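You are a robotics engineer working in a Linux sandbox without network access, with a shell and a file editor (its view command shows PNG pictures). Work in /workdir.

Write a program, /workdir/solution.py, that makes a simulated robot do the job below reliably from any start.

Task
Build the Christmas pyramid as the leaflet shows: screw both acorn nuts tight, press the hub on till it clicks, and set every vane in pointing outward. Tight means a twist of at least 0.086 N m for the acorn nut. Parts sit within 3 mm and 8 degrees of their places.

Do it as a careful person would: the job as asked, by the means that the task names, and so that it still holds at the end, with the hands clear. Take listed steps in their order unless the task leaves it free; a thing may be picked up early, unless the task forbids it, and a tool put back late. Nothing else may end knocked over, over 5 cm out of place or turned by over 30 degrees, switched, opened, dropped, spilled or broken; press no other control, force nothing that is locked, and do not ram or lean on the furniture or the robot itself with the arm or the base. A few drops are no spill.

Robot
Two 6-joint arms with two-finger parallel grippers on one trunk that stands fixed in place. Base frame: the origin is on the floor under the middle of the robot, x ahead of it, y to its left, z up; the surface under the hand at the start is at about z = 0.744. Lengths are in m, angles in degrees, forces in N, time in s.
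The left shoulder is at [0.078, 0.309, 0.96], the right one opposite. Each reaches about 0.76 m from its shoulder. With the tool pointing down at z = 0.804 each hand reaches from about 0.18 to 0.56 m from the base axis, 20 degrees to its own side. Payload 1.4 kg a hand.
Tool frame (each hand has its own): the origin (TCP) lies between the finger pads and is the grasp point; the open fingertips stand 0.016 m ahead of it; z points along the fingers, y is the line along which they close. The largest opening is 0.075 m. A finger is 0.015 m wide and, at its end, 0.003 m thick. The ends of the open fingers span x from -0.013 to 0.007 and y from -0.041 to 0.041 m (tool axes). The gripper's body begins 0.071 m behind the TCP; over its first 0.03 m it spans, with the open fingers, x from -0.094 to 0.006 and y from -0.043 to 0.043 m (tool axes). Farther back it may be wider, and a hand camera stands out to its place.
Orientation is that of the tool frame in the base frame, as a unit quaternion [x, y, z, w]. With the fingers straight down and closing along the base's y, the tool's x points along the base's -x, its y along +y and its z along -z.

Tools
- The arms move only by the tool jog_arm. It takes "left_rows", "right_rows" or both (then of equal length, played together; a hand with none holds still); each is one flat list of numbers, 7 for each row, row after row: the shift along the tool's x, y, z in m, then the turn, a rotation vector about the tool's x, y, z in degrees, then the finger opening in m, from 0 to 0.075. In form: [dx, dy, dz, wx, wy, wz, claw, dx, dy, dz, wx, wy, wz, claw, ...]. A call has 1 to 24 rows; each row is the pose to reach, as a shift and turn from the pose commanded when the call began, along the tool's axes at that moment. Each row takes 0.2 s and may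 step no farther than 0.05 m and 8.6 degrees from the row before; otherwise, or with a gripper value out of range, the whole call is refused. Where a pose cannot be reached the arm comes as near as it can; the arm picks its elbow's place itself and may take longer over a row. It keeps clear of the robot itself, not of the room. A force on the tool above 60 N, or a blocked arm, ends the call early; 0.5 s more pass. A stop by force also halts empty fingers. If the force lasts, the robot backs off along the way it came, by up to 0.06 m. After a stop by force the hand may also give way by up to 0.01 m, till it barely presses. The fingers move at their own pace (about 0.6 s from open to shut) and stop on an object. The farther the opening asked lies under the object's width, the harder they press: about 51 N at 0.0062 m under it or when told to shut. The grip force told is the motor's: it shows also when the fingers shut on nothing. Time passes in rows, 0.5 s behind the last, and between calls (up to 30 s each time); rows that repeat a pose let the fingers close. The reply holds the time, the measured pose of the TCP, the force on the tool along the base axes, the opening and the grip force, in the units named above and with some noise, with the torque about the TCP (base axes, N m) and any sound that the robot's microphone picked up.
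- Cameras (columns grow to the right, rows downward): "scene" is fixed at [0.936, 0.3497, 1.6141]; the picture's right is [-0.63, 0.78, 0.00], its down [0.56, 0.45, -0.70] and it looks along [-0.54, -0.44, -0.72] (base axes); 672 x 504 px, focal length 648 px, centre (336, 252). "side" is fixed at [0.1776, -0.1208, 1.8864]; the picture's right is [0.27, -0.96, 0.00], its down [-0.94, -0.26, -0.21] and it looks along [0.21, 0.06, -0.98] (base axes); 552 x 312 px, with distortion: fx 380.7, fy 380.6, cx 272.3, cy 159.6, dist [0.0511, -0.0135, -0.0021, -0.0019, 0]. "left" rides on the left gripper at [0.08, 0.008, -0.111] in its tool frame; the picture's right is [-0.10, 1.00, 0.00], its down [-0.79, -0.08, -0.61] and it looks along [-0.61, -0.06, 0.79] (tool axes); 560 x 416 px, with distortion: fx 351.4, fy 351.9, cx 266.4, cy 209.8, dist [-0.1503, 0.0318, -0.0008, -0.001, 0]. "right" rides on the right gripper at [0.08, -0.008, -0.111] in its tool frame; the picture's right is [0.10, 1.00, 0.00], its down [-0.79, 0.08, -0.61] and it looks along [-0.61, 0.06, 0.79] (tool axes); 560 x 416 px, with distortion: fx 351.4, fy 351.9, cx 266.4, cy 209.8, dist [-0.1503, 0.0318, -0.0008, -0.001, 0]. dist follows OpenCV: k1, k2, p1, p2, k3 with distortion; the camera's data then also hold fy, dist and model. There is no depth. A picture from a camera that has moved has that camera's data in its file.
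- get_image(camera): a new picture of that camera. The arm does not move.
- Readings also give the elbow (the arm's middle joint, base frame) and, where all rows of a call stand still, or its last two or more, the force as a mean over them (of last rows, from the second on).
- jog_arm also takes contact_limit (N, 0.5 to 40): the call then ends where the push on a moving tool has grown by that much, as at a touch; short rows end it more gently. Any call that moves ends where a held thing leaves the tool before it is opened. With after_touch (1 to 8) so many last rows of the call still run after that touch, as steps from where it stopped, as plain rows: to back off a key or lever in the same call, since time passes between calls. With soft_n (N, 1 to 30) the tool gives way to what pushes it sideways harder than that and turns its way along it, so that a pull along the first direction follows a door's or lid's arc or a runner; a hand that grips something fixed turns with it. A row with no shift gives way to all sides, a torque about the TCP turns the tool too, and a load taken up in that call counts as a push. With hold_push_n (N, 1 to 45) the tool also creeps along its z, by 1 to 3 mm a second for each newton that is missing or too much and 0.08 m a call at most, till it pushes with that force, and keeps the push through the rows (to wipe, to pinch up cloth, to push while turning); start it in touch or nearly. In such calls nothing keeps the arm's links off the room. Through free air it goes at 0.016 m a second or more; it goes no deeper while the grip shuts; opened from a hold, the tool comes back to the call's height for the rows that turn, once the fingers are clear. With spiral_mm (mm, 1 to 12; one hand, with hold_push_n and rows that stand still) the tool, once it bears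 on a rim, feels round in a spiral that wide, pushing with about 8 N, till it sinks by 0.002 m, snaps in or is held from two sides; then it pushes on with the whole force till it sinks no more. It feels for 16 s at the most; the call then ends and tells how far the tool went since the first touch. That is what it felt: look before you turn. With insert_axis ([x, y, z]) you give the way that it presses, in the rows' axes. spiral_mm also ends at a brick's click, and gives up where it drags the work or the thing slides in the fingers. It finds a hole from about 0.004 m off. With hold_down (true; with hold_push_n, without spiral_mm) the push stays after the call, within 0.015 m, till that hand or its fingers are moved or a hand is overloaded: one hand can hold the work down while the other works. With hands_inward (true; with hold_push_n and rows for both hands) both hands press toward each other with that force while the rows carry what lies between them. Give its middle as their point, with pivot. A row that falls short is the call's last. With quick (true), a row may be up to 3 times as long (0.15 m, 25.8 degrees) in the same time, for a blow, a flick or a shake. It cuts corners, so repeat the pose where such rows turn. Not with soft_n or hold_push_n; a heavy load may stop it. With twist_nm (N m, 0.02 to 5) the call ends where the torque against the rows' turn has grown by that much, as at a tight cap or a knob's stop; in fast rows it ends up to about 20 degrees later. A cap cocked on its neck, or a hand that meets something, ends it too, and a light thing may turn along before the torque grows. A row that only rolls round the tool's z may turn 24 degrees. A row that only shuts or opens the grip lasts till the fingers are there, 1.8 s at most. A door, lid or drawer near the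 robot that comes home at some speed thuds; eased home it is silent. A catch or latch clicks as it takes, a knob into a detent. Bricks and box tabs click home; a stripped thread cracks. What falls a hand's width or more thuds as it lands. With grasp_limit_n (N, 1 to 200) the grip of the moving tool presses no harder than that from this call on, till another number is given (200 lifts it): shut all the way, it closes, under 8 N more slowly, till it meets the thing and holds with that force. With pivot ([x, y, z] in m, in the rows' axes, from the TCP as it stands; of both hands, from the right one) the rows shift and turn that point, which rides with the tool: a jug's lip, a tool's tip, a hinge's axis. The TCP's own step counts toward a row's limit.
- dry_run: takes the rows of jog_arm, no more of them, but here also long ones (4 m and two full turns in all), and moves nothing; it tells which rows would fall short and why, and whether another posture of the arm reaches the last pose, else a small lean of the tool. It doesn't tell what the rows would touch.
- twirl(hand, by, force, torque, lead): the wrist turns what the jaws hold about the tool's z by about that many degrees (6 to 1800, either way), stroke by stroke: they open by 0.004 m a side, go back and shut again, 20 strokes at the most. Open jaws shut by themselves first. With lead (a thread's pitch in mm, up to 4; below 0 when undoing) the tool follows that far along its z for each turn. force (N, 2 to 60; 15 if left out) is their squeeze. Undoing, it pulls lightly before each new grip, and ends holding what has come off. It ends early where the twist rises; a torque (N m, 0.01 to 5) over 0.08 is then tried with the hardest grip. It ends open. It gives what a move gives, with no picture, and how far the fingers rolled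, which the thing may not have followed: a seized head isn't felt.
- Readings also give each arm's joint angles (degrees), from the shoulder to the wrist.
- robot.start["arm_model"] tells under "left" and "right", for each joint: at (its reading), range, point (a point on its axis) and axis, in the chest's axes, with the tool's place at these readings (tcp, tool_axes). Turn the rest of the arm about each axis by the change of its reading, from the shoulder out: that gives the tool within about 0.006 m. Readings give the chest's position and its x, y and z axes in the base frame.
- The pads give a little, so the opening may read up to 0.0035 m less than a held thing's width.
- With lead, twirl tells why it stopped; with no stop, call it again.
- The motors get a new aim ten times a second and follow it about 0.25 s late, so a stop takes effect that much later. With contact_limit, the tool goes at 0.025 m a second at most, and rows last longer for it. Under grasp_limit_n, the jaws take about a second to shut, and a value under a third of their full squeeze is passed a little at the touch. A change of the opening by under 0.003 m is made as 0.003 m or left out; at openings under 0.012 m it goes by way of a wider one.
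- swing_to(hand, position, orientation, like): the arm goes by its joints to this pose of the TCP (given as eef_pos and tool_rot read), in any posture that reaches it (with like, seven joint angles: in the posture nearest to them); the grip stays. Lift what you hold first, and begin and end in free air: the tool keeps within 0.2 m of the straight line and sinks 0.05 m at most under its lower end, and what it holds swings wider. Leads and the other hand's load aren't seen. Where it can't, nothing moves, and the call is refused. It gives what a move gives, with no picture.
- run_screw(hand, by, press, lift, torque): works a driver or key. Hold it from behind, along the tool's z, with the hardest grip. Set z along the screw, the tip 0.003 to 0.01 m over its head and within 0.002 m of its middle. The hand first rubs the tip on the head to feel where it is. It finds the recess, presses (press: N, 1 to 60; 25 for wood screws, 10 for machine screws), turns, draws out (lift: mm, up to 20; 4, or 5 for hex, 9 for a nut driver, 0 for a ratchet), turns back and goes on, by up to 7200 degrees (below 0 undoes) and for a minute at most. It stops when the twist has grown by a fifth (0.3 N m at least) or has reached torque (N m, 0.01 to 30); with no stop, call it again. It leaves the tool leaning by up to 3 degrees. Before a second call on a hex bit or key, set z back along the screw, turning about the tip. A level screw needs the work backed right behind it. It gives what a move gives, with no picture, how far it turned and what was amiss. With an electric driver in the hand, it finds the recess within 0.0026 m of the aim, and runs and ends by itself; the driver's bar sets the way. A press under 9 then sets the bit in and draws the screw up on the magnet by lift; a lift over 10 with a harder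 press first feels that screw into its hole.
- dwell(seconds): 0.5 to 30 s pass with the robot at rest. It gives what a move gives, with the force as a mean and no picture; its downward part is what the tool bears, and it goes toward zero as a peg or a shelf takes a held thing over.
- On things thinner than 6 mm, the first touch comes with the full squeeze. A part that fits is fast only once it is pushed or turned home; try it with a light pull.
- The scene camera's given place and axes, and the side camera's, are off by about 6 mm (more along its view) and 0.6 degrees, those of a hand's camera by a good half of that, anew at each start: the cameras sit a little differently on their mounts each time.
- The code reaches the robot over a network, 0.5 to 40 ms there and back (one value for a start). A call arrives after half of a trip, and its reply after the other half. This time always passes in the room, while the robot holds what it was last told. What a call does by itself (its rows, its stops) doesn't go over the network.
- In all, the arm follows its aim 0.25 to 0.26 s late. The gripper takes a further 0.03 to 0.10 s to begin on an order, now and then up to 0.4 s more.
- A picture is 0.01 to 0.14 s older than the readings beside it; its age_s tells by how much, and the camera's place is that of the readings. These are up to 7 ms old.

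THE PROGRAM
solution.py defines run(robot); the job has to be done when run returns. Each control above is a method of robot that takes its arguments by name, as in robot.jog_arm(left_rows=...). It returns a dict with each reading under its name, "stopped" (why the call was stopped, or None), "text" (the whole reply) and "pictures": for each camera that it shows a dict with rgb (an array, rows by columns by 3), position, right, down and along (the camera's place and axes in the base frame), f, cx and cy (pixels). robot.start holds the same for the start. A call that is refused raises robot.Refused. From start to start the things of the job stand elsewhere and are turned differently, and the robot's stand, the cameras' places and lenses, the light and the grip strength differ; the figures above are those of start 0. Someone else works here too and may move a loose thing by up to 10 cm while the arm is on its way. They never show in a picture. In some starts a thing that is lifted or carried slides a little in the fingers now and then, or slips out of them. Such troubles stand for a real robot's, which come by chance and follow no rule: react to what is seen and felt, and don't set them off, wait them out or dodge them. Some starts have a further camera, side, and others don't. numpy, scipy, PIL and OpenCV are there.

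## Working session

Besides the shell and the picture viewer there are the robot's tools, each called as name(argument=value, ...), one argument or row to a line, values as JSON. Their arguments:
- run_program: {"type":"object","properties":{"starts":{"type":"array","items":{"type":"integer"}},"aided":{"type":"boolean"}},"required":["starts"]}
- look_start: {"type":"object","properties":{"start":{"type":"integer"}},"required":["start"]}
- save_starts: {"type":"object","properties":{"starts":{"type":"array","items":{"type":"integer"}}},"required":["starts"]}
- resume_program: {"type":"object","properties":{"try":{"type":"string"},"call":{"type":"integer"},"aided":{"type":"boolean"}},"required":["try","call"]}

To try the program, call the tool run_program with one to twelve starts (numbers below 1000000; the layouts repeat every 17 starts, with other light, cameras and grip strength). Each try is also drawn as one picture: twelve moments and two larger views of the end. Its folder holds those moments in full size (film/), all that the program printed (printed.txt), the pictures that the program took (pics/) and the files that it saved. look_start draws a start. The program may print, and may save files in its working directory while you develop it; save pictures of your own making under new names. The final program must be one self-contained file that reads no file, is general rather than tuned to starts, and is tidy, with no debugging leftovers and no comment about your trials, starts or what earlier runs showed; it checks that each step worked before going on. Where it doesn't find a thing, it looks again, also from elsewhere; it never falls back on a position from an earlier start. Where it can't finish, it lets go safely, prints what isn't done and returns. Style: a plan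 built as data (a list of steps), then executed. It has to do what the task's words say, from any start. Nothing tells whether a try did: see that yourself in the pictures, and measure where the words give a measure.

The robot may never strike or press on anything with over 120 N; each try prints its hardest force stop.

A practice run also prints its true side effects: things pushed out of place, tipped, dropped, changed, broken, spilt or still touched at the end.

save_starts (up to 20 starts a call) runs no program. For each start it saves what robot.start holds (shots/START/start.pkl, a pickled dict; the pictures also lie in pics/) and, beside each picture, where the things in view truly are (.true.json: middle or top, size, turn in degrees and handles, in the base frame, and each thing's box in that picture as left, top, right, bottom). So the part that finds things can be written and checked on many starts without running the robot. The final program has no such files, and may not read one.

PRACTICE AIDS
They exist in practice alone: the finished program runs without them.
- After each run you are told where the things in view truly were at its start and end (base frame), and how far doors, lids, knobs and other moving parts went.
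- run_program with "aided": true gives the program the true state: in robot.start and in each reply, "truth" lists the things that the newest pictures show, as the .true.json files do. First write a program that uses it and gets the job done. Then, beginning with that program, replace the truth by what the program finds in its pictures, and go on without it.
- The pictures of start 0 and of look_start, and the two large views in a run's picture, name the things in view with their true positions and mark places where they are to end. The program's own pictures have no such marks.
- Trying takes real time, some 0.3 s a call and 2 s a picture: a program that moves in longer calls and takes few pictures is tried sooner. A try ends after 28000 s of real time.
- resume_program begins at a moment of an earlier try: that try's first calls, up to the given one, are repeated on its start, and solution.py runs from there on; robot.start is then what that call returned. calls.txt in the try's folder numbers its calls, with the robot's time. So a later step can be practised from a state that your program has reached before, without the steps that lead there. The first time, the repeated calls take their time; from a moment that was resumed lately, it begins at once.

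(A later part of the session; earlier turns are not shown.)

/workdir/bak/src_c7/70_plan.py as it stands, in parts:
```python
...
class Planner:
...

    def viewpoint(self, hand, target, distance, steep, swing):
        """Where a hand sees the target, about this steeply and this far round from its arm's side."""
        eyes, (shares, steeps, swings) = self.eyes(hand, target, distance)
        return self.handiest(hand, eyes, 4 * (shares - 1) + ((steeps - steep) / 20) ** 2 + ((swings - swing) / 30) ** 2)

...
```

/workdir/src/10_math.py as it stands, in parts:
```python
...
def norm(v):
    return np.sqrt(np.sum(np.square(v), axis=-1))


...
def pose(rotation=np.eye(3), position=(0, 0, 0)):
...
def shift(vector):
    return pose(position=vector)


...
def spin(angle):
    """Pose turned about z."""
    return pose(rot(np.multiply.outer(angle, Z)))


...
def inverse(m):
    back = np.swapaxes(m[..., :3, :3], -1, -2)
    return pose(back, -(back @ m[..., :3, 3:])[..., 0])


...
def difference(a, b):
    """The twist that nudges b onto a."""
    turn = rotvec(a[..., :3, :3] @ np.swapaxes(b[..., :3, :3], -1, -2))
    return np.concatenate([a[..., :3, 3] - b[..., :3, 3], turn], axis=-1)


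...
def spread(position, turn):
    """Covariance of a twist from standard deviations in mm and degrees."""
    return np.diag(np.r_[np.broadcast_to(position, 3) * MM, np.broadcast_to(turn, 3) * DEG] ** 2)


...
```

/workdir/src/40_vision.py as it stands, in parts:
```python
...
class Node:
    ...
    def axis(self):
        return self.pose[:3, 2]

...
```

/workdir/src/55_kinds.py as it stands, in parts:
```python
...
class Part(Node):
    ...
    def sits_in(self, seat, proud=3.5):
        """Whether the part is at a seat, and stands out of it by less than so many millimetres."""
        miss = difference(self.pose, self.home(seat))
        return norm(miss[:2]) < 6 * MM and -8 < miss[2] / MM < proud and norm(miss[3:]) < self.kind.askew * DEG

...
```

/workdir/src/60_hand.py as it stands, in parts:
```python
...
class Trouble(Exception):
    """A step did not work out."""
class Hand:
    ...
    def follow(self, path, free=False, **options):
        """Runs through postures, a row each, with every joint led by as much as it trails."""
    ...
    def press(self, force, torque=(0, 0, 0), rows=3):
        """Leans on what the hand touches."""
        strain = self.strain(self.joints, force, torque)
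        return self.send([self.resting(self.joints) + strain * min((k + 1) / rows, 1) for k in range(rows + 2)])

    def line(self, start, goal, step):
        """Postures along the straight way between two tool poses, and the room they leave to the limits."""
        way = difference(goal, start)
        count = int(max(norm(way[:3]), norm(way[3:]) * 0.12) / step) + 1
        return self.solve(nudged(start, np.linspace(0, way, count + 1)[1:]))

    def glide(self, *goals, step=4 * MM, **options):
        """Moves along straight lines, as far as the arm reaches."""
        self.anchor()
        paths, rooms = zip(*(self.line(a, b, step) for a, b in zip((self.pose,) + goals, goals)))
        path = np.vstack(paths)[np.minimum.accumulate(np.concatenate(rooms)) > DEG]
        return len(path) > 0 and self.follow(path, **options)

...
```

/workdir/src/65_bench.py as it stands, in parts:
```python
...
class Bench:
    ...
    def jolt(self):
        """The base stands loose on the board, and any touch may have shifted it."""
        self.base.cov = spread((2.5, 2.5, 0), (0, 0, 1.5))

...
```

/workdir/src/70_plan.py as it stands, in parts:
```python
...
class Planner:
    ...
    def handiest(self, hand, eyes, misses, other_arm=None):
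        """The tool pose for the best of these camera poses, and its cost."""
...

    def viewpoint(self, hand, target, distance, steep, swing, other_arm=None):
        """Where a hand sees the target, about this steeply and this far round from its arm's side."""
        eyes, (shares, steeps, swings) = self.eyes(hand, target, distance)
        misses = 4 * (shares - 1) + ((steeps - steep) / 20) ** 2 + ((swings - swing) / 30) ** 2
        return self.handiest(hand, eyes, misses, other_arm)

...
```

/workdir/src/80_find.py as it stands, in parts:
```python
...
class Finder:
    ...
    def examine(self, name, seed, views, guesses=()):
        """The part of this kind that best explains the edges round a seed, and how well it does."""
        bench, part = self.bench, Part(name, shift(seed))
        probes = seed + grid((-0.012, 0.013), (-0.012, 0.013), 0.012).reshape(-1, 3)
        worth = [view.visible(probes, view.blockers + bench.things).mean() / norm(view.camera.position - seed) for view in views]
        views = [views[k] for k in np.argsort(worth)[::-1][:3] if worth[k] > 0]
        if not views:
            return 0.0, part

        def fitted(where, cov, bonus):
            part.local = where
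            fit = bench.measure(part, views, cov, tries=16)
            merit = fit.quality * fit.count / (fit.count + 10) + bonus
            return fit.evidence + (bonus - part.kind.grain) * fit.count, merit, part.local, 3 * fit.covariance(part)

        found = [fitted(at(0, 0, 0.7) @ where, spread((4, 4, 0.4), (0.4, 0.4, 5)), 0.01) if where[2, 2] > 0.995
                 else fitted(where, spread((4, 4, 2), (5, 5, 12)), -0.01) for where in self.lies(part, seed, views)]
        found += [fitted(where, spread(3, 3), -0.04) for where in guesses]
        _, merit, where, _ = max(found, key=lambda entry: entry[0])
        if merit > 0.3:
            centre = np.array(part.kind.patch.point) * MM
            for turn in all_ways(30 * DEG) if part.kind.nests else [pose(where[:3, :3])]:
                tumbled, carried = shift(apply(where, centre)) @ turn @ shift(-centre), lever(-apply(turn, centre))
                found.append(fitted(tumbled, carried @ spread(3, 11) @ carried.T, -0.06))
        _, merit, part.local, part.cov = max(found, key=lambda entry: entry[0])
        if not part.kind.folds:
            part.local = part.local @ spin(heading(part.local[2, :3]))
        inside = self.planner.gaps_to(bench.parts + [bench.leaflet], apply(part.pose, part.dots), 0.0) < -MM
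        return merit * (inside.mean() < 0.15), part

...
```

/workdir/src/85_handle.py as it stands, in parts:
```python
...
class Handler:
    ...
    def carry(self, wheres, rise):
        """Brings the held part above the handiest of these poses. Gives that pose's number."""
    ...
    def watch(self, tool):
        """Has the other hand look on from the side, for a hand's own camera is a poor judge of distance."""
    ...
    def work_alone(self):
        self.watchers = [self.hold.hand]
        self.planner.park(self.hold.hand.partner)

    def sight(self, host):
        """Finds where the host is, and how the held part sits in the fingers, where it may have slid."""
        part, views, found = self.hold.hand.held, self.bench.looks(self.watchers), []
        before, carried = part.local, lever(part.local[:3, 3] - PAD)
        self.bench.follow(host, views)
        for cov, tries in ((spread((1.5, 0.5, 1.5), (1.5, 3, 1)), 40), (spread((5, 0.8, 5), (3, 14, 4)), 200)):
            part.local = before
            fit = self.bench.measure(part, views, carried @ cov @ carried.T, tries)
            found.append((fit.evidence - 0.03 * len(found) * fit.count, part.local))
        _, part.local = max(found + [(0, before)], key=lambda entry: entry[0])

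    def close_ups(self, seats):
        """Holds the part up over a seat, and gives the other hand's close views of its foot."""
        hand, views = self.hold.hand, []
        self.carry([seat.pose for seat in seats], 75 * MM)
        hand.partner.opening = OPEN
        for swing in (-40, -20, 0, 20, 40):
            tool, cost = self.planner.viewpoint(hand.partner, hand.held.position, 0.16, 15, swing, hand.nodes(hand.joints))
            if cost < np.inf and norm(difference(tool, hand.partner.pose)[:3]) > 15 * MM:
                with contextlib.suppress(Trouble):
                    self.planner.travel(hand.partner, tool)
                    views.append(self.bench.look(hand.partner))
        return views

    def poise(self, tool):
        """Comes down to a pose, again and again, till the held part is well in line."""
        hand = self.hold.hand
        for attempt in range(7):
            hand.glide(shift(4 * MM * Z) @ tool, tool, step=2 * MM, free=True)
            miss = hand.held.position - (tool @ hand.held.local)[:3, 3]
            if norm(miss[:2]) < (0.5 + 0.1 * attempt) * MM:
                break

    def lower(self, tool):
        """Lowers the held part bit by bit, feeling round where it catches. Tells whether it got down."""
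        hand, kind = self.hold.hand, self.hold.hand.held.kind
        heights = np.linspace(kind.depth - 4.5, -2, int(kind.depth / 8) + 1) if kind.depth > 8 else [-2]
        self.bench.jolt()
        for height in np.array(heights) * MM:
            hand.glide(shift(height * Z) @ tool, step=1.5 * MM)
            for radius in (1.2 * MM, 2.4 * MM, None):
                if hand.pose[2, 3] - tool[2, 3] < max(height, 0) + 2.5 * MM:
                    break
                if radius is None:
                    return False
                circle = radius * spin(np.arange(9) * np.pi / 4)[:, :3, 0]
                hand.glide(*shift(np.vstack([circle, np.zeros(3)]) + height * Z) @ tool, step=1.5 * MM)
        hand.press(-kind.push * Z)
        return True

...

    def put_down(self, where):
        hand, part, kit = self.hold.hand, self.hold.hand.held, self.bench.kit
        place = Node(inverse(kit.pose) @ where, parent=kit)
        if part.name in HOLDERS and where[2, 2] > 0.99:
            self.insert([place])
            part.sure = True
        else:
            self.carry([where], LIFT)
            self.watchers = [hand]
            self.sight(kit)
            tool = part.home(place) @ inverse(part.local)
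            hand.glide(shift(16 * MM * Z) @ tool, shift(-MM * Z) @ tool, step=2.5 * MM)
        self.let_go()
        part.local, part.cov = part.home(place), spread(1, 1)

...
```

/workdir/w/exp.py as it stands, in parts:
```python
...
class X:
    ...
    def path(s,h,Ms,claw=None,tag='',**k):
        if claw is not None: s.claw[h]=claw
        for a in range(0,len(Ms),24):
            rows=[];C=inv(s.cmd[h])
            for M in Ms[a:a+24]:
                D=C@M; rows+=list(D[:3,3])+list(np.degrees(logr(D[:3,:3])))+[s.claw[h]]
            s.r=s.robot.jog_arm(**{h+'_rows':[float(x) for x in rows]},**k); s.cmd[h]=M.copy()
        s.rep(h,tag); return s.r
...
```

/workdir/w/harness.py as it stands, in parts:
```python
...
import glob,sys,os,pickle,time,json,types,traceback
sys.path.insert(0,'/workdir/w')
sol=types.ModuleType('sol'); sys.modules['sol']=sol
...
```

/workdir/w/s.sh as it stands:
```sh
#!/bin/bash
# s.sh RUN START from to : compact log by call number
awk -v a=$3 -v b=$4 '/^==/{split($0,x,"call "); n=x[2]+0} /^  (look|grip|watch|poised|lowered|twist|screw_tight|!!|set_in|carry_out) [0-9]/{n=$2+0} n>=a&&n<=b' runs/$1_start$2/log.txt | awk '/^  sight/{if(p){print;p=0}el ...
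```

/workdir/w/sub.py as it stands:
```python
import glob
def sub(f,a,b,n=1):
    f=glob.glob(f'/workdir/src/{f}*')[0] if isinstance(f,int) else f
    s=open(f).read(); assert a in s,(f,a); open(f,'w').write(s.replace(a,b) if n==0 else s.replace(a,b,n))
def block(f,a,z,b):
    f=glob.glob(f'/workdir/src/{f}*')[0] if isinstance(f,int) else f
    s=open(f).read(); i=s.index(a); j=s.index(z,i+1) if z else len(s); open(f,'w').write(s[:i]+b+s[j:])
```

```bash
cd /workdir/w && cat > /tmp/e.py <<'E'
import sys,re,glob; sys.path.insert(0,'/workdir/w')
from sub import *
sub(70,"""steep, swing, other_arm=None):""","""steep, swing):""")
sub(70,"""((swings - swing) / 30) ** 2
        return self.handiest(hand, eyes, misses, other_arm)""","""((swings - swing) / 30) ** 2
        return self.handiest(hand, eyes, misses)""")
block(85,"    def close_ups(","    def poise(","")
sub(80,"""        _, merit, part.local, part.cov = max(found, key=lambda entry: entry[0])
        if not part.kind.folds:
""","""        _, merit, where, cov = max(found, key=lambda entry: entry[0])
        if part.kind.turns > 1 and merit > self.POSSIBLE:
            rolled = where @ spin(np.linspace(0, 2 * np.pi / part.kind.turns, 30, endpoint=False))
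            where = max((fitted(each, spread(1, 0.5), 0) for each in rolled), key=lambda entry: entry[0])[2]
        part.local, part.cov = where, cov
        if not part.kind.folds:
""")
sub(85,"""        self.bench.follow(host, views)
        for cov, tries in""","""        if part.kind.turns > 1:
            # From so far off, a tenon tells less of its turn than is known already.
            about = np.r_[0, 0, 0, part.local[:3, 2]]
            carried = (np.eye(6) - np.outer(about, about)) @ carried
        self.bench.follow(host, views)
        for cov, tries in""")
block(85,"    def lower(self, tool):","    def put_down(",'''    def lower(self, tool, twists):
        """Lowers the held part bit by bit. Tells whether it got down.

        Where it catches, the hand feels round, and then again after each of these twists about the part's axis.
        """
        hand, part, depth = self.hold.hand, self.hold.hand.held, self.hold.hand.held.kind.depth
        heights = np.linspace(depth - 4.5, -2, int(depth / 6) + 1) if depth > 8 else [-2]
        home, circle = tool @ part.local, np.vstack([spin(np.arange(9) * np.pi / 4)[:, :3, 0], np.zeros(3)])
        self.bench.jolt()
        for height in np.array(heights) * MM:
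            feels = [(1.2 * MM, 0), (2.4 * MM, 0)] + [(1.2 * MM, twist) for twist in twists]
            hand.glide(shift(height * Z) @ tool, step=1.5 * MM)
            while hand.pose[2, 3] - tool[2, 3] > max(height, 0) + 2.5 * MM:
                if not feels:
                    return False
                radius, twist = feels.pop(0)
                part.local = part.local @ spin(twist)
                tool = home @ inverse(part.local)
                hand.glide(*shift(radius * circle + height * Z) @ tool, step=1.5 * MM)
        hand.press(-part.kind.push * Z)
        return True

    def insert(self, seats):
        """Sets the held part into one of these seats, and keeps hold of it."""
        hand, part, kind = self.hold.hand, self.hold.hand.held, self.hold.hand.held.kind
        rise, seat, misses = kind.depth * MM + HOVER, None, 0
        for _ in range(8):
            if seat is None:
                seat = seats[self.carry([seat.pose for seat in seats], rise)]
                self.watch(part.home(seat) @ inverse(part.local))
            self.sight(seat.parent)
            tool = part.home(seat) @ inverse(part.local)
            way = difference(shift(rise * Z) @ tool, hand.pose)
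            room = hand.line(shift(rise * Z) @ tool, tool, 4 * MM)[1].min()
            if norm(way[:3]) > 8 * MM or norm(way[3:]) > 10 * DEG or room < 2 * DEG:
                seat = None
                continue
            # A tenon that misses may be turned: each try sweeps on from the last but one, left and right by turns.
            sweep = (-1) ** misses * 15 * DEG if kind.turns > 1 and misses else 0
            tool = shift(RANDOM.normal(size=3) * [1, 1, 0] * min(0.2 * misses, 1) * MM) @ tool
            self.poise(shift((kind.depth + 4.5) * MM * Z) @ tool)
            if self.lower(tool, [sweep / 3] * 3 if sweep else []) or misses > 2:
                self.sight(seat.parent)
                if part.sits_in(seat, min(0.5 + 0.1 * misses, 0.8) * min(kind.depth, 8)):
                    return seat
            if "other arm" in hand.reply["text"]:
                self.work_alone()
            hand.glide(pose(hand.pose[:3, :3], tool[:3, 3] + rise * Z), step=3 * MM)
            if sweep:
                part.local, seat = part.local @ spin(-misses * sweep), None
            misses += 1
        raise Trouble(f"the {part.name} does not go in")

''')
E
python /tmp/e.py; cd ..; export X='look.*q 0.[5-9]\|follow\|poised' W=110;  bash w/s.sh 038 56 717 880 | head -70
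```

```text
== set in pillar attempt 3 call 717 t 1611
 choose take pillar L pose 0 grip 0 yaw 135 lean 21 cost 0.9
 pick pillar q 0.81 284 [-0.1 1. -0.2 0.6 0.2 0]
 grip 725 [-0.1 0.6 0.8 0.1 0 -0.2] w 19.4
 !! 727 jog_arm ['heard: thud', 'stopped in row 15 (left hand): the held thing left the tool; the commanded po
set in pillar: the pillar slipped out of the fingers
== set in pillar attempt 4 call 730 t 1643
 inspect pillar [31. 128. 148.] tilt 1
 examine 0.51 pillar [6. 7. 21.] tilt 37
 examine 0.47 pillar [-92. -246. 12.] tilt 92
 examine 0.51 pillar [-93. -172. 12.] tilt 95
 examine 0.52 pillar [78. 353. 1.] tilt 0
 inspect pillar [6. 7. 21.] tilt 37
 inspect pillar [-93. -172. 12.] tilt 95
 inspect pillar [-92. -246. 12.] tilt 92
 examine 0.46 pillar [-92. -249. 12.] tilt 93
 examine 0.44 pillar [-20 27. 21.] tilt 37
 inspect pillar [-92. -249. 12.] tilt 93
 inspect pillar [-20 27. 21.] tilt 37
 examine 0.47 pillar [-155. 63. 1.] tilt 11
 examine 0.44 pillar [225. 216. 2.] tilt 94
 inspect pillar [-155. 63. 1.] tilt 11
 inspect pillar [225. 216. 2.] tilt 94
 examine 0.73 pillar [52. 151. 11.] tilt 90
 inspect pillar [52. 151. 11.] tilt 90
 examine 0.76 pillar [52. 151. 11.] tilt 90
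 choose take pillar L pose 1 grip 0 yaw 45 lean 21 cost 0.9
 pick pillar q 0.78 284 [0.5 0.3 -0.1 0.1 -0.1 0]
 grip 810 [0.6 0.7 1.5 0.2 0.1 0.2] w 19.6
 !! 812 jog_arm ['stopped in row 1 (left hand): the held thing left the tool; the commanded pose is now the me
set in pillar: the pillar slipped out of the fingers
== set in pillar attempt 5 call 815 t 1878
 inspect pillar [90 360 31.] tilt 0
 examine 0.43 pillar [86. 90 27.] tilt 91
 examine 0.49 pillar [79. -268. 8.] tilt 91
 inspect pillar [79. -268. 8.] tilt 91
 inspect pillar [86. 90 27.] tilt 91
 examine 0.47 pillar [-154. 64. 1.] tilt 10
 inspect pillar [-154. 64. 1.] tilt 10
 choose take pillar R pose 0 grip 0 yaw 180 lean -76 cost 5.0
 pick pillar q 0.75 304 [0.5 0.1 -0.3 -0.2 0.1 -0.2]
 grip 870 [10.6 1.6 7.6 0.5 -0.5 -0.4] w 18.2
set in pillar: the pillar cannot be set down as it is held
 put_down [53. 152. 10] [-0.94 -0.35 0]
 sight pillar q 0.71 297 [-1.1 3.1 -0.2 -0.5 0.3 -1.5]
Not done: set in pillar, set in pillar, check pyramid, set in beam, set in nut, screw tight nut, set in nut, s
END
```

```bash
cd /workdir && ls && wc -l src/*.py && cat w/stub_full.py && ls runs | tail -5
```

```text
bak
pics
runs
shots
solution.py
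src
start0
w
   120 src/10_math.py
   192 src/20_shapes.py
    88 src/30_arm.py
   312 src/40_vision.py
    89 src/50_parts.py
   101 src/55_kinds.py
   293 src/60_hand.py
   164 src/65_bench.py
   236 src/70_plan.py
   242 src/80_find.py
   342 src/85_handle.py
   306 src/90_job.py
  2485 total
import sys; sys.path.insert(0,'/workdir/w')
import dbg
def run(robot): dbg.full(robot)
found7.pkl
found8.pkl
found9.pkl
route1.pkl
route6.pkl
```

```bash
cd /workdir && cat src/90_job.py
```

```text
# ---------------------------------------------------------------------------
# The job: the leaflet as a list of steps, and how each kind of step is done.
# ---------------------------------------------------------------------------

# A step: what is done, to which kind of part, and the part that takes it with the seats it has for it.
Step = namedtuple("Step", "action name host seats", defaults=(None, ()))


def make_plan():
    recesses = [at(side * RECESS_SPAN, 0, DISC_TOP - RECESS_DEPTH) for side in (-1, 1)]
    sockets = [spin(k * np.pi / 3) @ at(SOCKET_SPAN, 0, HUB_TOP - PEG) for k in range(6)]
    return [
        Step("set in", "carousel", "base", [at(0, 0, WASHER_TOP)]),
        Step("set in", "spruce", "carousel", recesses),
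        Step("set in", "angel", "carousel", recesses),
        *[Step("set in", "tea light", "base", [at(x, y, BASE_TOP - CUP_DEPTH)]) for x, y in CUPS],
        *[Step("set in", "pillar", "base", [at(0, side * PILLAR_SPAN, BASE_TOP - TENON)]) for side in (-1, 1)],
        Step("check", "pyramid"),
        Step("set in", "beam", "base", [at(0, 0, BEAM_SEAT) @ spin(turn) for turn in (0, np.pi)]),
        *[Step("set in", "nut", "pillar", [at(0, 0, NUT_SEAT + THREAD_LENGTH)]), Step("screw tight", "nut")] * 2,
        Step("set in", "hub", "carousel", [at(0, 0, SPINDLE_TOP - HUB_BORE)]),
        Step("press home", "hub"),
        *[Step("set in", "vane", "hub", sockets)] * 6,
        Step("check", "pyramid"),
    ]


class Job:
    ATTEMPTS = 6
    EASY, HARD = 4.0, 5.0
    RUNNING_TORQUE, TIGHT_READING = 0.05, 0.165

    def __init__(self, robot, plan):
        self.plan, self.results = plan, {}
        self.bench = Bench(robot)
        self.planner = Planner(self.bench)
        self.finder = Finder(self.bench, self.planner)
        self.handler = Handler(self.bench, self.planner)

    def undone(self):
        """The numbers of the steps that are not done, or whose parts have come loose since."""
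        return [number for number in range(len(self.plan))
                if number not in self.results or not all(part.seat for part in self.results[number])]

    def carry_out(self):
        """Works through the plan. Each action gives the parts that it has seen to, or raises Trouble."""
        actions = {"set in": self.set_in, "screw tight": self.screw_tight, "press home": self.press_home,
                   "check": self.check}
        attempts = Counter()
        while self.undone() and attempts[self.undone()[0]] < self.ATTEMPTS:
            number = self.undone()[0]
            step = self.plan[number]
            try:
                self.handler.give_back()
                self.results[number] = actions[step.action](step, attempts[number])
            except Trouble as trouble:
                print(f"{step.action} {step.name}: {trouble}")
            attempts[number] += 1

    def withdraw(self):
        """Lets go of everything and takes the hands clear."""
        with contextlib.suppress(Trouble):
            self.handler.give_back()
        for hand in sorted(self.bench.hands, key=lambda each: -norm(each.pose[:3, 3] - self.bench.base.position)):
            try:
                self.planner.park(hand)
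            except Trouble:
                hand.glide(shift(0.05 * Z) @ hand.pose)

    def check(self, step, attempt):
        """Looks the pyramid over from both sides, for parts that have been knocked out of their seats."""
        bench, views = self.bench, []
        parts = [part for part in bench.parts if part.seat and part.name in ("spruce", "angel", "tea light", "vane")]
        middle = np.mean([part.middle for part in parts], axis=0)
        for hand in bench.hands:
            views += self.finder.view_of(middle, 0.36, 35, 0, [hand])
        for name in ROTOR:
            for host in bench.built(name):
                bench.follow(host, views)
        for part in parts:
            if not bench.still_there(part, views, 0.42):
                part.come_loose()
                raise Trouble(f"a {part.name} is not seen in its seat")
        return parts

    def take_stock(self, name):
        """Makes sure of every loose part whose place is in doubt, and that one of this kind is at hand."""
        bench = self.bench
        for _ in range(12):
            doubtful = [part for part in bench.parts if not (part.sure or part.seat)]
            if not doubtful:
                break
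            views = self.finder.inspect(doubtful[0])
            if bench.missing(doubtful[0].name):
                self.finder.search(views)
        if not bench.loose(name):
            self.finder.search([])
        if not bench.loose(name):
            raise Trouble(f"no {name} is to be seen")

    # Setting a part in.

    def free_seats(self, step):
        seats = [Node(local, parent=host) for host in self.bench.built(step.host) for local in step.seats]
        taken = [part.seat.position for part in self.bench.parts if part.seat]
        return [seat for seat in seats if all(norm(seat.position - other) > 9 * MM for other in taken)]

    def set_in(self, step, attempt):
        bench, handler, seats = self.bench, self.handler, self.free_seats(step)
        for _ in range(6):
            self.take_stock(step.name)
            for part, seat in itertools.product(bench.loose(step.name), seats):
                if part.sits_in(seat):
                    part.build_in(seat)
                    return [part]
            part = self.take(step.name, seats, 0.1 * attempt)
            if part:
                break
        else:
            raise Trouble(f"the {step.name} cannot be brought to its seat")
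        seat = handler.insert(seats)
        if part.kind.twist:
            handler.wind(-part.kind.twist * DEG, 2 * self.RUNNING_TORQUE)
        handler.let_go()
        part.build_in(seat)
        views = bench.looks(handler.watchers)
        bench.follow(seat.parent, views)
        if not bench.still_there(part, views, 0.48):
            part.come_loose()
            raise Trouble(f"the {part.name} is not seen in its seat")
        return [part]

    def take(self, name, seats, trust):
        """Picks up a part in a hold that serves a seat. Failing that, makes one move toward such a hold."""
        handler, host, starts = self.handler, seats[0].parent, []
        parts = sorted(self.bench.loose(name), key=lambda part: norm(part.position[:2]))
        ends = handler.seat_costs(parts[0], [seat.pose for seat in seats]).min(axis=1, keepdims=True)
        for part in parts:
            starts.append(handler.start_costs(part).min(axis=1, keepdims=True))
            if (starts[-1] + ends).min() < self.EASY:
                break
        starts = np.concatenate(starts, axis=1)
        cost, (hold, index) = (starts + ends).min(), handler.cheapest(parts[0], starts + ends)
        if cost > self.HARD and host.name in ROTOR:
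            angles = np.radians(np.arange(-180, 180, 30))
            ends = np.concatenate([handler.seat_costs(parts[0], [seats[0].pose]) for _ in self.rotor_at(angles)], axis=1)
            bearings = np.array([heading(seat.local[:3, 3]) for seat in seats])
            turns = np.array([min(wrapped(angle + bearings[0] - bearings), key=abs) for angle in angles])
            costs = (starts.min(axis=1, keepdims=True) + ends).min(axis=(0, 2, 3, 4)) + 0.3 * np.abs(turns)
            if costs.min() < cost - 1:
                return self.turn_rotor(turns[np.argmin(costs)], host)
        if cost < np.inf:
            handler.pick(parts[index], hold, trust)
            return parts[index]
        part = parts[handler.cheapest(parts[0], starts)[1]]
        hold, where = handler.stopover(part, ends.min(axis=1, keepdims=True))
        if hold is None:
            return handler.shove(part)
        handler.pick(part, hold, trust)
        return handler.put_down(where)

    def rotor_at(self, angles):
        """Pictures the carousel, with all that rides on it, turned by each of these angles."""
        carousel = self.bench.built("carousel")[0]
        before = carousel.local
        for angle in angles:
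            carousel.local = before @ spin(angle)
            yield angle
        carousel.local = before

    def turn_rotor(self, angle, host):
        """Turns the carousel by this angle, or a good share of it, holding any part that rides on it."""
        handler, carousel = self.handler, self.bench.built("carousel")[0]
        for turn in (angle, angle / 2, angle / 4):
            options = []
            for part in [part for part in self.bench.parts if part.rides_on(host)]:
                costs, samples = np.zeros(2), np.linspace(0, turn, int(abs(turn) / (35 * DEG)) + 2)
                for _ in self.rotor_at(samples):
                    costs = np.maximum(handler.costs(part, [part.pose], 0, costs < np.inf).T, costs.T).T
                options.append((part, costs))
            part, costs = min(options, key=lambda option: option[1].min())
            if costs.min() < np.inf:
                break
        else:
            raise Trouble("the carousel cannot be turned")
        hold = handler.cheapest(part, costs)[0]
        self.bench.follow(host, handler.reach_for(part, hold))
        handler.close_on(part, hold, 15)
        angles = turn * np.sin(np.linspace(0, np.pi / 2, int(abs(turn) / (4 * DEG)) + 4)[1:]) ** 2
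        hold.hand.glide(*[part.pose @ hold.tool for _ in self.rotor_at(angles)], step=15 * MM)
        carousel.local = carousel.local @ spin(turn)
        handler.let_go()
        self.bench.follow(host, [self.bench.look(hold.hand)])

    # Screwing a nut down.

    def turning_hold(self, nut):
        """A hold from which the hand can turn far clockwise, and how far."""
        costs = self.handler.costs(nut, [nut.pose], 0)
        worst = np.maximum.accumulate(np.concatenate([np.roll(costs, k, axis=3) for k in range(14)], axis=1), axis=1)
        spans = np.radians(nut.kind.yaws[:14])
        worst += 12 / np.maximum(spans, 1e-3)[:, None, None, None]
        if worst.min() > 100:
            raise Trouble("no hand can turn the nut")
        hold, index = self.handler.cheapest(nut, worst)
        return hold, spans[index]

    def screw_tight(self, step, attempt):
        bench, handler = self.bench, self.handler
        nut = min(bench.built(step.name), key=lambda part: part.fast)
        hold, span = self.turning_hold(nut)
        hand, torque = hold.hand, self.RUNNING_TORQUE

        def postures(start, end, step):
            angles = np.linspace(start, end, int(abs(end - start) / (step * DEG)) + 2)[1:]
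            return hand.solve(nut.pose @ spin(-angles) @ hold.tool)[0]

        def turned():
            return wrapped(-heading((inverse(nut.pose) @ hand.pose @ inverse(hold.tool))[:3, 0]) - span / 2) + span / 2

        bench.follow(nut, handler.reach_for(nut, hold))
        handler.close_on(nut, hold, 14)
        for stroke in range(int(10 * 2 * np.pi / span)):
            ran_free = hand.follow(postures(0, span, 8), twist_nm=torque)
            hand.jaws(hold.grip.width * MM + 12 * MM)
            hand.anchor()
            nut.local[2, 3] = max(nut.local[2, 3] - THREAD_PITCH * MM * turned() / (2 * np.pi), NUT_SEAT * MM)
            nut.seat.local = shift(nut.local[2, 3] * Z)
            hand.follow(postures(turned(), 0, 8))
            if stroke % 3 == 0 or not ran_free:
                bench.jolt()
                bench.follow(nut, [bench.look(hand)])
            hand.glide(nut.pose @ hold.tool)
            handler.squeeze(nut, 280 * torque if ran_free else 35)
            if not ran_free:
                if self.twist(hand, postures(0, min(span, 50 * DEG), 2)):
                    handler.let_go()
                    nut.fast = True
                    return [nut]
                torque = min(torque + 0.015, 0.1)
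        raise Trouble("the nut does not get tight")

    def twist(self, hand, postures):
        """Turns on through these postures till the torque shows that the nut is tight."""
        readings = [0.0, 0.0]
        for joints in postures:
            hand.follow([joints])
            readings.append(hand.torque[2])
            if np.mean(readings[-3:]) > self.TIGHT_READING:
                return True
        return False

    # Pressing the hub on.

    def press_home(self, step, attempt):
        hub = self.bench.built(step.name)[0]
        if not any(hand.clicked for hand in self.bench.hands):
            self.press_on(hub)
        hub.local, hub.seat.local = (at(0, 0, -CLICK_TRAVEL) @ local for local in (hub.local, hub.seat.local))
        return [hub]

    def press_on(self, hub):
        """Presses on the middle of the hub with the fingertips, harder and harder, till it is heard to catch."""
        bench, options, tools = self.bench, [], fingertips_at(apply(hub.pose, HUB_TOP * MM * Z))
        for hand in bench.hands:
            costs = sum(self.planner.costs(hand, shift(up * Z) @ tools, SHUT, hub) for up in (0, LIFT)) / 2
            for k in np.argsort(costs)[:min(np.sum(costs < np.inf), 80)]:
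                give = norm(hand.strain(hand.solve(tools[k])[0], -40 * Z)[3:])
                options.append((costs[k] + give / (5 * DEG), k, hand))
        if not options:
            raise Trouble("no hand reaches the hub")
        _, k, hand = min(options, key=lambda option: option[0])
        hand.opening = SHUT
        self.planner.go(hand, shift(LIFT * Z) @ tools[k])
        bench.follow(hub, [bench.look(hand)])
        top = apply(hub.pose, HUB_TOP * MM * Z)
        tool = fingertips_at(top)[k]
        hand.glide(shift(15 * MM * Z) @ tool, shift(-2 * MM * Z) @ tool, step=2 * MM)
        for force in (8, 14, 20, 25, 30, 35, 40, 44, 48):
            hand.press(-force * Z, np.cross(top - apply(tool, PAD), -force * Z), rows=1)
            if hand.clicked or norm(hand.pose[:3, 3] - tool[:3, 3]) > 14 * MM:
                break
        for force in (8, 0):
            hand.press(-force * Z, rows=1)
        hand.glide(shift(LIFT * Z) @ hand.pose)
        bench.jolt()
        views = [bench.look(hand)]
        bench.follow(hub, views)
        if not hand.clicked:
            if not bench.still_there(hub, views, 0.42):
                hub.come_loose()
            raise Trouble("the hub was not heard to click")


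def run(robot):
    job = Job(robot, make_plan())
    try:
        job.finder.survey()
        job.carry_out()
    except (Trouble, robot.Refused) as trouble:
        print(f"Stopped: {trouble}.")
    job.withdraw()
    undone = [f"{job.plan[number].action} {job.plan[number].name}" for number in job.undone()]
    print("Not done: " + ", ".join(undone) if undone else "The pyramid is built.")
```

```bash
cd /workdir && cat src/85_handle.py
```

```text
# ---------------------------------------------------------------------------
# Taking parts up, setting them in and putting them down.
# ---------------------------------------------------------------------------

# A way to hold a part: the hand, the grip, and the tool's pose in the part's frame.
Hold = namedtuple("Hold", "hand grip tool")
HOVER, LIFT, SHOVE, SHUT = 12 * MM, 28 * MM, 25 * MM, 4 * MM


def any_turn(costs, turns):
    """Hold costs if the part may be turned about its axis in so many ways (0: in all)."""
    count = costs.shape[-2]
    return np.min([np.roll(costs, k, axis=-2) for k in range(0, count, count // turns if turns else 1)], axis=0)


def fingertips_at(point):
    """Tool poses, turned and leaning in many ways, that have the lowest corner of the shut fingers at a point."""
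    turns = spin(np.radians(np.arange(0, 360, 15)))[:, None] @ pose(rot(np.outer(np.arange(-49, 50, 7) * DEG, Y)) @ DOWN)
    turns = turns.reshape(-1, 4, 4)
    tips = np.where(turns[:, 2, :1] < 0, [FINGER[0, 1], 0, 15], [FINGER[0, 2], 0, 15]) * MM
    return shift(point) @ turns @ shift(-tips)


class Handler:
    def __init__(self, bench, planner):
        self.bench, self.planner = bench, planner
        self.hold, self.origin, self.watchers = None, None, []

    # Choosing holds. Costs come by hand, pose, grip, yaw and lean.

    def costs(self, part, wheres, rise=LIFT, wanted=(True, True)):
        return np.array([self.planner.hold_costs(hand, part, wheres, rise, chosen)
                         for hand, chosen in zip(self.bench.hands, wanted)])

    def skewed(self, part):
        """The part's pose, and those that the pads may give it as they close."""
        centre = at(*part.kind.grips[0].point)
        return part.pose @ centre @ pose(rot([np.r_[skew, 0] * DEG for skew in ((0, 0), *part.kind.skews)])) @ inverse(centre)

    def start_costs(self, part, wanted=(True, True)):
        costs = self.costs(part, self.skewed(part), LIFT, wanted)
        costs[:, 1:] += 0.8
        return costs

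    def seat_costs(self, part, wheres):
        """Costs of setting the part in, which are higher where the hand's camera does not see its foot."""
        feet = inverse(holds_on(part.kind)[0] @ self.bench.hands[0].eye)[..., :3, 3]
        costs = self.costs(part, wheres, part.kind.depth * MM + HOVER) + (angle_between(feet, Z) > 28 * DEG)
        return any_turn(costs, part.kind.turns)

    def cheapest(self, part, costs):
        """The hold with the least cost, and the number of its pose."""
        hand, where, grip, yaw, lean = np.unravel_index(np.argmin(costs), costs.shape)
        return Hold(self.bench.hands[hand], part.kind.grips[grip], holds_on(part.kind)[0][grip, yaw, lean]), where

    def free_spots(self, part):
        """Level places with room for a part: near it, between the arms and before each of them."""
        bench, reach = self.bench, part.shape.radius + 8 * MM
        places = apply(bench.kit.pose, grid((-0.16, 0.12), (-0.15, 0.54), 0.015)).reshape(-1, 3)
        places[:, 2] = bench.floor(places)
        rings = bench.floor(places[:, None] + reach * spin(np.arange(12) * np.pi / 6)[:, :3, 0])
        places = places[(np.ptp(rings, axis=1) < MM) & (places[:, 2] < bench.kit.position[2] + MM)]
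        crowd = np.vstack([apply(other.pose, other.dots) for other in bench.parts if other is not part]
                          + [apply(bench.kit.pose, np.array(RACK_PEGS + STAND_HOLES + BATTEN_ENDS) * MM)])
        room = norm((places[:, None] - crowd)[..., :2]).min(axis=1) - reach
        places, room, spots = places[room > 8 * MM], room[room > 8 * MM], []
        feet = [hand.arm.foot for hand in bench.hands]
        nearest = min(feet, key=lambda foot: norm(foot - part.position))
        for anchor in [part.position, np.mean(feet, axis=0) + 0.2 * X, nearest + 0.42 * X] + [foot + 0.3 * X for foot in feet]:
            if len(places):
                spots.append(places[np.argmin(norm((places - anchor)[:, :2]) - 2 * np.minimum(room, 0.05))])
                apart = norm(places - spots[-1]) > 0.05
                places, room = places[apart], room[apart]
        return spots

    def resting_places(self, part):
        """Poses in which the part can be let go, and for each the number of the one in which it comes to rest."""
        bench, kind, yaws = self.bench, part.kind, spin(np.radians(np.arange(0, 360, 30)))
        wheres = [bench.kit.pose @ at(*place) for place in HOLDERS.get(part.name, ())]
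        wheres = [hole for hole in wheres if all(norm(other.position - hole[:3, 3]) > 20 * MM for other in bench.parts)]
        turns, tipped = [] if wheres else list(yaws if kind.turns else yaws[:1]), []
        if part.tilt > 10 * DEG:
            turns += list(yaws @ pose(rot(np.r_[kind.rests[0], 0] * DEG)))
            tipped = list(yaws @ pose(rot(kind.settle * DEG * Y))) if kind.settle else []
        for x, y, _ in STAND_HOLES:
            nest = bench.kit.pose @ at(x, y, STAND_TOP + kind.patch.radius - 0.5)
            if all(norm(other.position - nest[:3, 3]) > 30 * MM for other in bench.parts):
                wheres += [nest @ yaw @ pose(rot(tilt * DEG * Y)) @ inverse(at(*kind.patch.point))
                           for tilt in kind.nests for yaw in yaws]
        rests = list(range(len(wheres)))
        for spot in self.free_spots(part):
            rests += [len(wheres) + k for k in range(len(turns))] + [len(wheres)] * len(tipped)
            wheres += [bench.landed(part.shape, shift(spot) @ turn @ shift(-part.shape.centre)) for turn in turns + tipped]
        return np.array(wheres), rests

    def stopover(self, part, ends):
        """The hold and the pose to put the part down in that begin the best way to the seat, if there is one."""
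        wheres, rests = self.resting_places(part)
        if not rests:
            raise Trouble(f"there is no room to put the {part.name} down")
        level = np.abs((wheres[:, None, None, None] @ holds_on(part.kind)[0])[..., 2, 1]) < 0.01
        there, onward = any_turn(self.costs(part, wheres, wanted=(level, level)), part.kind.turns), ends
        for _ in range(3):
            stops = there + 1.5 + (there + onward).min(axis=(0, 2, 3, 4), keepdims=True)[:, rests]
            onward = np.minimum(ends, stops.min(axis=1, keepdims=True))
        costs = self.start_costs(part).min(axis=1, keepdims=True) + stops
        hold, index = self.cheapest(part, costs)
        return (hold, wheres[index]) if costs.min() < np.inf else (None, None)

    def shove(self, part):
        """Pushes a part that cannot be gripped where it lies a little way, to where there is more room."""
        bench, planner, options = self.bench, self.planner, []
        dots, corners = apply(part.pose, part.dots), apply(part.pose, part.shape.corners) - part.middle
        others = [thing for thing in bench.things if thing is not part]
        for way in spin(np.arange(12) * np.pi / 6)[:, :3, 0]:
            if way @ bench.kit.pose[:3, 0] < 0 and apply(inverse(bench.kit.pose), part.middle)[0] < -140 * MM:
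                continue
            track = dots + 3 * MM * Z + np.linspace(0.3, 1, 4)[:, None, None] * SHOVE * way
            onward = self.costs(part, [bench.landed(part.shape, shift(SHOVE * way) @ part.pose)]).min()
            if onward == np.inf or planner.gaps_to(others, track, 0.0).min() < 0:
                continue
            point = part.middle + way * (np.min(corners @ way) - 7 * MM)
            point[2] = max(point[2] - 3 * MM, bench.floor(point) + 3 * MM)
            tools, stroke = fingertips_at(point), shift((SHOVE + 3 * MM) * way)
            for hand in bench.hands:
                costs = planner.costs(hand, tools, SHUT)
                for stage in (shift(LIFT * Z), stroke):
                    costs[costs < np.inf] += planner.costs(hand, stage @ tools[costs < np.inf], SHUT, part)
                options.append((onward + costs.min() / 3, hand, tools[np.argmin(costs)], stroke))
        cost, hand, tool, stroke = min(options, key=lambda option: option[0], default=[np.inf] * 4)
        part.sure = False
        if cost == np.inf:
            raise Trouble(f"the {part.name} cannot be taken where it lies")
        hand.opening = SHUT
        planner.go(hand, shift(LIFT * Z) @ tool)
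        bench.look(hand)
        hand.glide(shift(LIFT * Z) @ tool, tool, stroke @ tool, shift(LIFT * Z) @ stroke @ tool, step=3 * MM)
        part.come_loose()
        part.local = stroke @ part.local

    # Gripping and letting go.

    def reach_for(self, part, hold):
        """Brings the open fingers before a part, and gives the view from there, as a list."""
        hold.hand.opening = hold.grip.opening * MM
        self.planner.go(hold.hand, part.pose @ hold.tool @ at(0, 0, -hold.grip.back))
        return [self.bench.look(hold.hand)]

    def close_on(self, part, hold, squeeze):
        hand, tool = hold.hand, part.pose @ hold.tool
        self.hold, self.origin, self.watchers = hold, part.pose, [hand]
        hand.glide(tool @ at(0, 0, -hold.grip.back), tool @ at(0, 0, -6), free=True)
        hand.glide(tool, step=2 * MM)
        self.squeeze(part, squeeze)

    def squeeze(self, part, force):
        hand, grip, _ = self.hold
        hand.jaws(0, force)
        if abs(hand.width / MM - grip.width + 1) > 2.2 + 0.06 * grip.width:
            if part.seat is None or part.kind.twist:
                part.come_loose()
            raise Trouble(f"the {part.name} is not between the fingers")

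    def pick(self, part, hold, trust):
        """Lifts a loose part. The more trust there is in its place, the poorer its outline may match."""
        hand, before, cov = hold.hand, part.local, part.cov
        wanted = [(each is hand) & np.all(holds_on(part.kind)[0] == hold.tool, axis=(-2, -1)) for each in self.bench.hands]
        skewed = self.skewed(part)[self.cheapest(part, self.start_costs(part, wanted))[1]]
        across, hold = hold.tool[:3, 1], hold._replace(tool=inverse(part.pose) @ skewed @ hold.tool)
        views = self.reach_for(part, hold)
        fit = self.bench.measure(part, views, cov + spread((2.5, 2.5, 0.3), (0.2, 0.2, 2 * bool(part.kind.folds))))
        if fit.count < 15:
            part.local = before
        elif fit.quality < 0.5 - trust:
            part.local, part.cov, part.sure = before, cov, False
            raise Trouble(f"the {part.name} is not where it was")
        self.close_on(part, hold, part.kind.squeeze)
        part.fix_to(hand.tool)
        hand.held, part.sure = part, False
        centre = apply(part.local, np.array(hold.grip.point) * MM)
        squared = pose(tilt_onto(part.local[:3, :3] @ across, Y), centre * [1, 0, 1])
        part.local = squared @ shift(-centre) @ part.local
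        hand.glide(shift(LIFT * Z) @ hand.pose)

    def let_go(self):
        (hand, grip, _), self.hold = self.hold, None
        if hand.held is not None:
            hand.held.fix_to(None)
            hand.held = None
        hand.jaws(grip.opening * MM)
        hand.glide(hand.pose @ at(0, 0, -grip.back), step=6 * MM)
        self.bench.jolt()

    # Carrying and setting in.

    def carry(self, wheres, rise):
        """Brings the held part above the handiest of these poses. Gives that pose's number."""
        hand, grip, _ = self.hold
        part, count = hand.held, hand.held.kind.turns or 48
        wheres = np.array(wheres)[:, None] @ spin(2 * np.pi * np.arange(count) / count)
        tools = wheres.reshape(-1, 4, 4) @ inverse(part.local)
        above = shift(rise * Z) @ tools
        seated = self.planner.costs(hand, tools, grip.opening * MM, least=-2.5 * MM)
        costs = seated + 8 * tools[:, 2, 1] ** 2 + 0.3 * norm(difference(above, hand.pose)[:, 3:])
        for stage in (above, tools @ at(0, 0, -grip.back)):
            alive = costs < np.inf
            costs[alive] += self.planner.costs(hand, stage[alive], grip.opening * MM, least=-2.5 * MM)
        for turned in range(1, int(part.kind.twist / 360 * count) + 1):
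            costs += np.minimum(np.roll(seated.reshape(-1, count), turned, axis=1).ravel(), 5) / 8
        if costs.min() == np.inf:
            raise Trouble(f"the {part.name} cannot be set down as it is held")
        self.planner.go(hand, above[np.argmin(costs)])
        return np.argmin(costs) // count

    def watch(self, tool):
        """Has the other hand look on from the side, for a hand's own camera is a poor judge of distance."""
        hand, grip, _ = self.hold
        helper, self.watchers = hand.partner, [hand]
        vantage = self.planner.vantage(hand, np.array([tool, tool @ at(0, 0, -grip.back)]))
        if vantage is not None:
            helper.opening, self.watchers = OPEN, [helper, hand]
            with contextlib.suppress(Trouble):
                self.planner.travel(helper, vantage)

    def work_alone(self):
        self.watchers = [self.hold.hand]
        self.planner.park(self.hold.hand.partner)

    def sight(self, host):
        """Finds where the host is, and how the held part sits in the fingers, where it may have slid."""
        part, views, found = self.hold.hand.held, self.bench.looks(self.watchers), []
        before, carried = part.local, lever(part.local[:3, 3] - PAD)
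        if part.kind.turns > 1:
            # From so far off, a tenon tells less of its turn than is known already.
            about = np.r_[0, 0, 0, part.local[:3, 2]]
            carried = (np.eye(6) - np.outer(about, about)) @ carried
        self.bench.follow(host, views)
        for cov, tries in ((spread((1.5, 0.5, 1.5), (1.5, 3, 1)), 40), (spread((5, 0.8, 5), (3, 14, 4)), 200)):
            part.local = before
            fit = self.bench.measure(part, views, carried @ cov @ carried.T, tries)
            found.append((fit.evidence - 0.03 * len(found) * fit.count, part.local))
        _, part.local = max(found + [(0, before)], key=lambda entry: entry[0])

    def poise(self, tool):
        """Comes down to a pose, again and again, till the held part is well in line."""
        hand = self.hold.hand
        for attempt in range(7):
            hand.glide(shift(4 * MM * Z) @ tool, tool, step=2 * MM, free=True)
            miss = hand.held.position - (tool @ hand.held.local)[:3, 3]
            if norm(miss[:2]) < (0.5 + 0.1 * attempt) * MM:
                break

    def lower(self, tool, twists):
        """Lowers the held part bit by bit. Tells whether it got down.

        Where it catches, the hand feels round, and then again after each of these twists about the part's axis.
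        """
        hand, part, depth = self.hold.hand, self.hold.hand.held, self.hold.hand.held.kind.depth
        heights = np.linspace(depth - 4.5, -2, int(depth / 6) + 1) if depth > 8 else [-2]
        home, circle = tool @ part.local, np.vstack([spin(np.arange(9) * np.pi / 4)[:, :3, 0], np.zeros(3)])
        self.bench.jolt()
        for height in np.array(heights) * MM:
            feels = [(1.2 * MM, 0), (2.4 * MM, 0)] + [(1.2 * MM, twist) for twist in twists]
            hand.glide(shift(height * Z) @ tool, step=1.5 * MM)
            while hand.pose[2, 3] - tool[2, 3] > max(height, 0) + 2.5 * MM:
                if not feels:
                    return False
                radius, twist = feels.pop(0)
                part.local = part.local @ spin(twist)
                tool = home @ inverse(part.local)
                hand.glide(*shift(radius * circle + height * Z) @ tool, step=1.5 * MM)
        hand.press(-part.kind.push * Z)
        return True

    def insert(self, seats):
        """Sets the held part into one of these seats, and keeps hold of it."""
        hand, part, kind = self.hold.hand, self.hold.hand.held, self.hold.hand.held.kind
        rise, seat, misses = kind.depth * MM + HOVER, None, 0
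        for _ in range(8):
            if seat is None:
                seat = seats[self.carry([seat.pose for seat in seats], rise)]
                self.watch(part.home(seat) @ inverse(part.local))
            self.sight(seat.parent)
            tool = part.home(seat) @ inverse(part.local)
            way = difference(shift(rise * Z) @ tool, hand.pose)
            room = hand.line(shift(rise * Z) @ tool, tool, 4 * MM)[1].min()
            if norm(way[:3]) > 8 * MM or norm(way[3:]) > 10 * DEG or room < 2 * DEG:
                seat = None
                continue
            # A tenon that misses may be turned: each try sweeps on from the last but one, left and right by turns.
            sweep = (-1) ** misses * 15 * DEG if kind.turns > 1 and misses else 0
            tool = shift(RANDOM.normal(size=3) * [1, 1, 0] * min(0.2 * misses, 1) * MM) @ tool
            self.poise(shift((kind.depth + 4.5) * MM * Z) @ tool)
            if self.lower(tool, [sweep / 3] * 3 if sweep else []) or misses > 2:
                self.sight(seat.parent)
                if part.sits_in(seat, min(0.5 + 0.1 * misses, 0.8) * min(kind.depth, 8)):
                    return seat
            if "other arm" in hand.reply["text"]:
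                self.work_alone()
            hand.glide(pose(hand.pose[:3, :3], tool[:3, 3] + rise * Z), step=3 * MM)
            if sweep:
                part.local, seat = part.local @ spin(-misses * sweep), None
            misses += 1
        raise Trouble(f"the {part.name} does not go in")

    def put_down(self, where):
        hand, part, kit = self.hold.hand, self.hold.hand.held, self.bench.kit
        place = Node(inverse(kit.pose) @ where, parent=kit)
        if part.name in HOLDERS and where[2, 2] > 0.99:
            self.insert([place])
            part.sure = True
        else:
            self.carry([where], LIFT)
            self.watchers = [hand]
            self.sight(kit)
            tool = part.home(place) @ inverse(part.local)
            hand.glide(shift(16 * MM * Z) @ tool, shift(-MM * Z) @ tool, step=2.5 * MM)
        self.let_go()
        part.local, part.cov = part.home(place), spread(1, 1)

    def give_back(self):
        """Frees the fingers. What they hold goes back where it came from: by sight, or else the way it came."""
        if self.hold and self.hold.hand.held:
            with contextlib.suppress(Trouble):
                self.put_down(self.origin)
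        if self.hold and self.hold.hand.held:
            tool = self.origin @ self.hold.tool
            self.planner.go(self.hold.hand, shift(LIFT * Z) @ tool)
            self.hold.hand.glide(shift(2 * MM * Z) @ tool, step=2.5 * MM)
        if self.hold:
            self.let_go()

    def wind(self, angle, torque):
        """Turns the held part on its seat, as far toward this angle as the hand is free."""
        hand, grip, _ = self.hold
        self.work_alone()
        tools = swung(hand.pose, hand.held.position, np.linspace(0, angle, int(abs(angle) / (5 * DEG)) + 2)[1:])
        free = np.maximum.accumulate(self.planner.costs(hand, tools, grip.opening * MM, least=-2.5 * MM)) < np.inf
        if free.any():
            hand.follow(hand.solve(tools[free])[0], twist_nm=torque)
```

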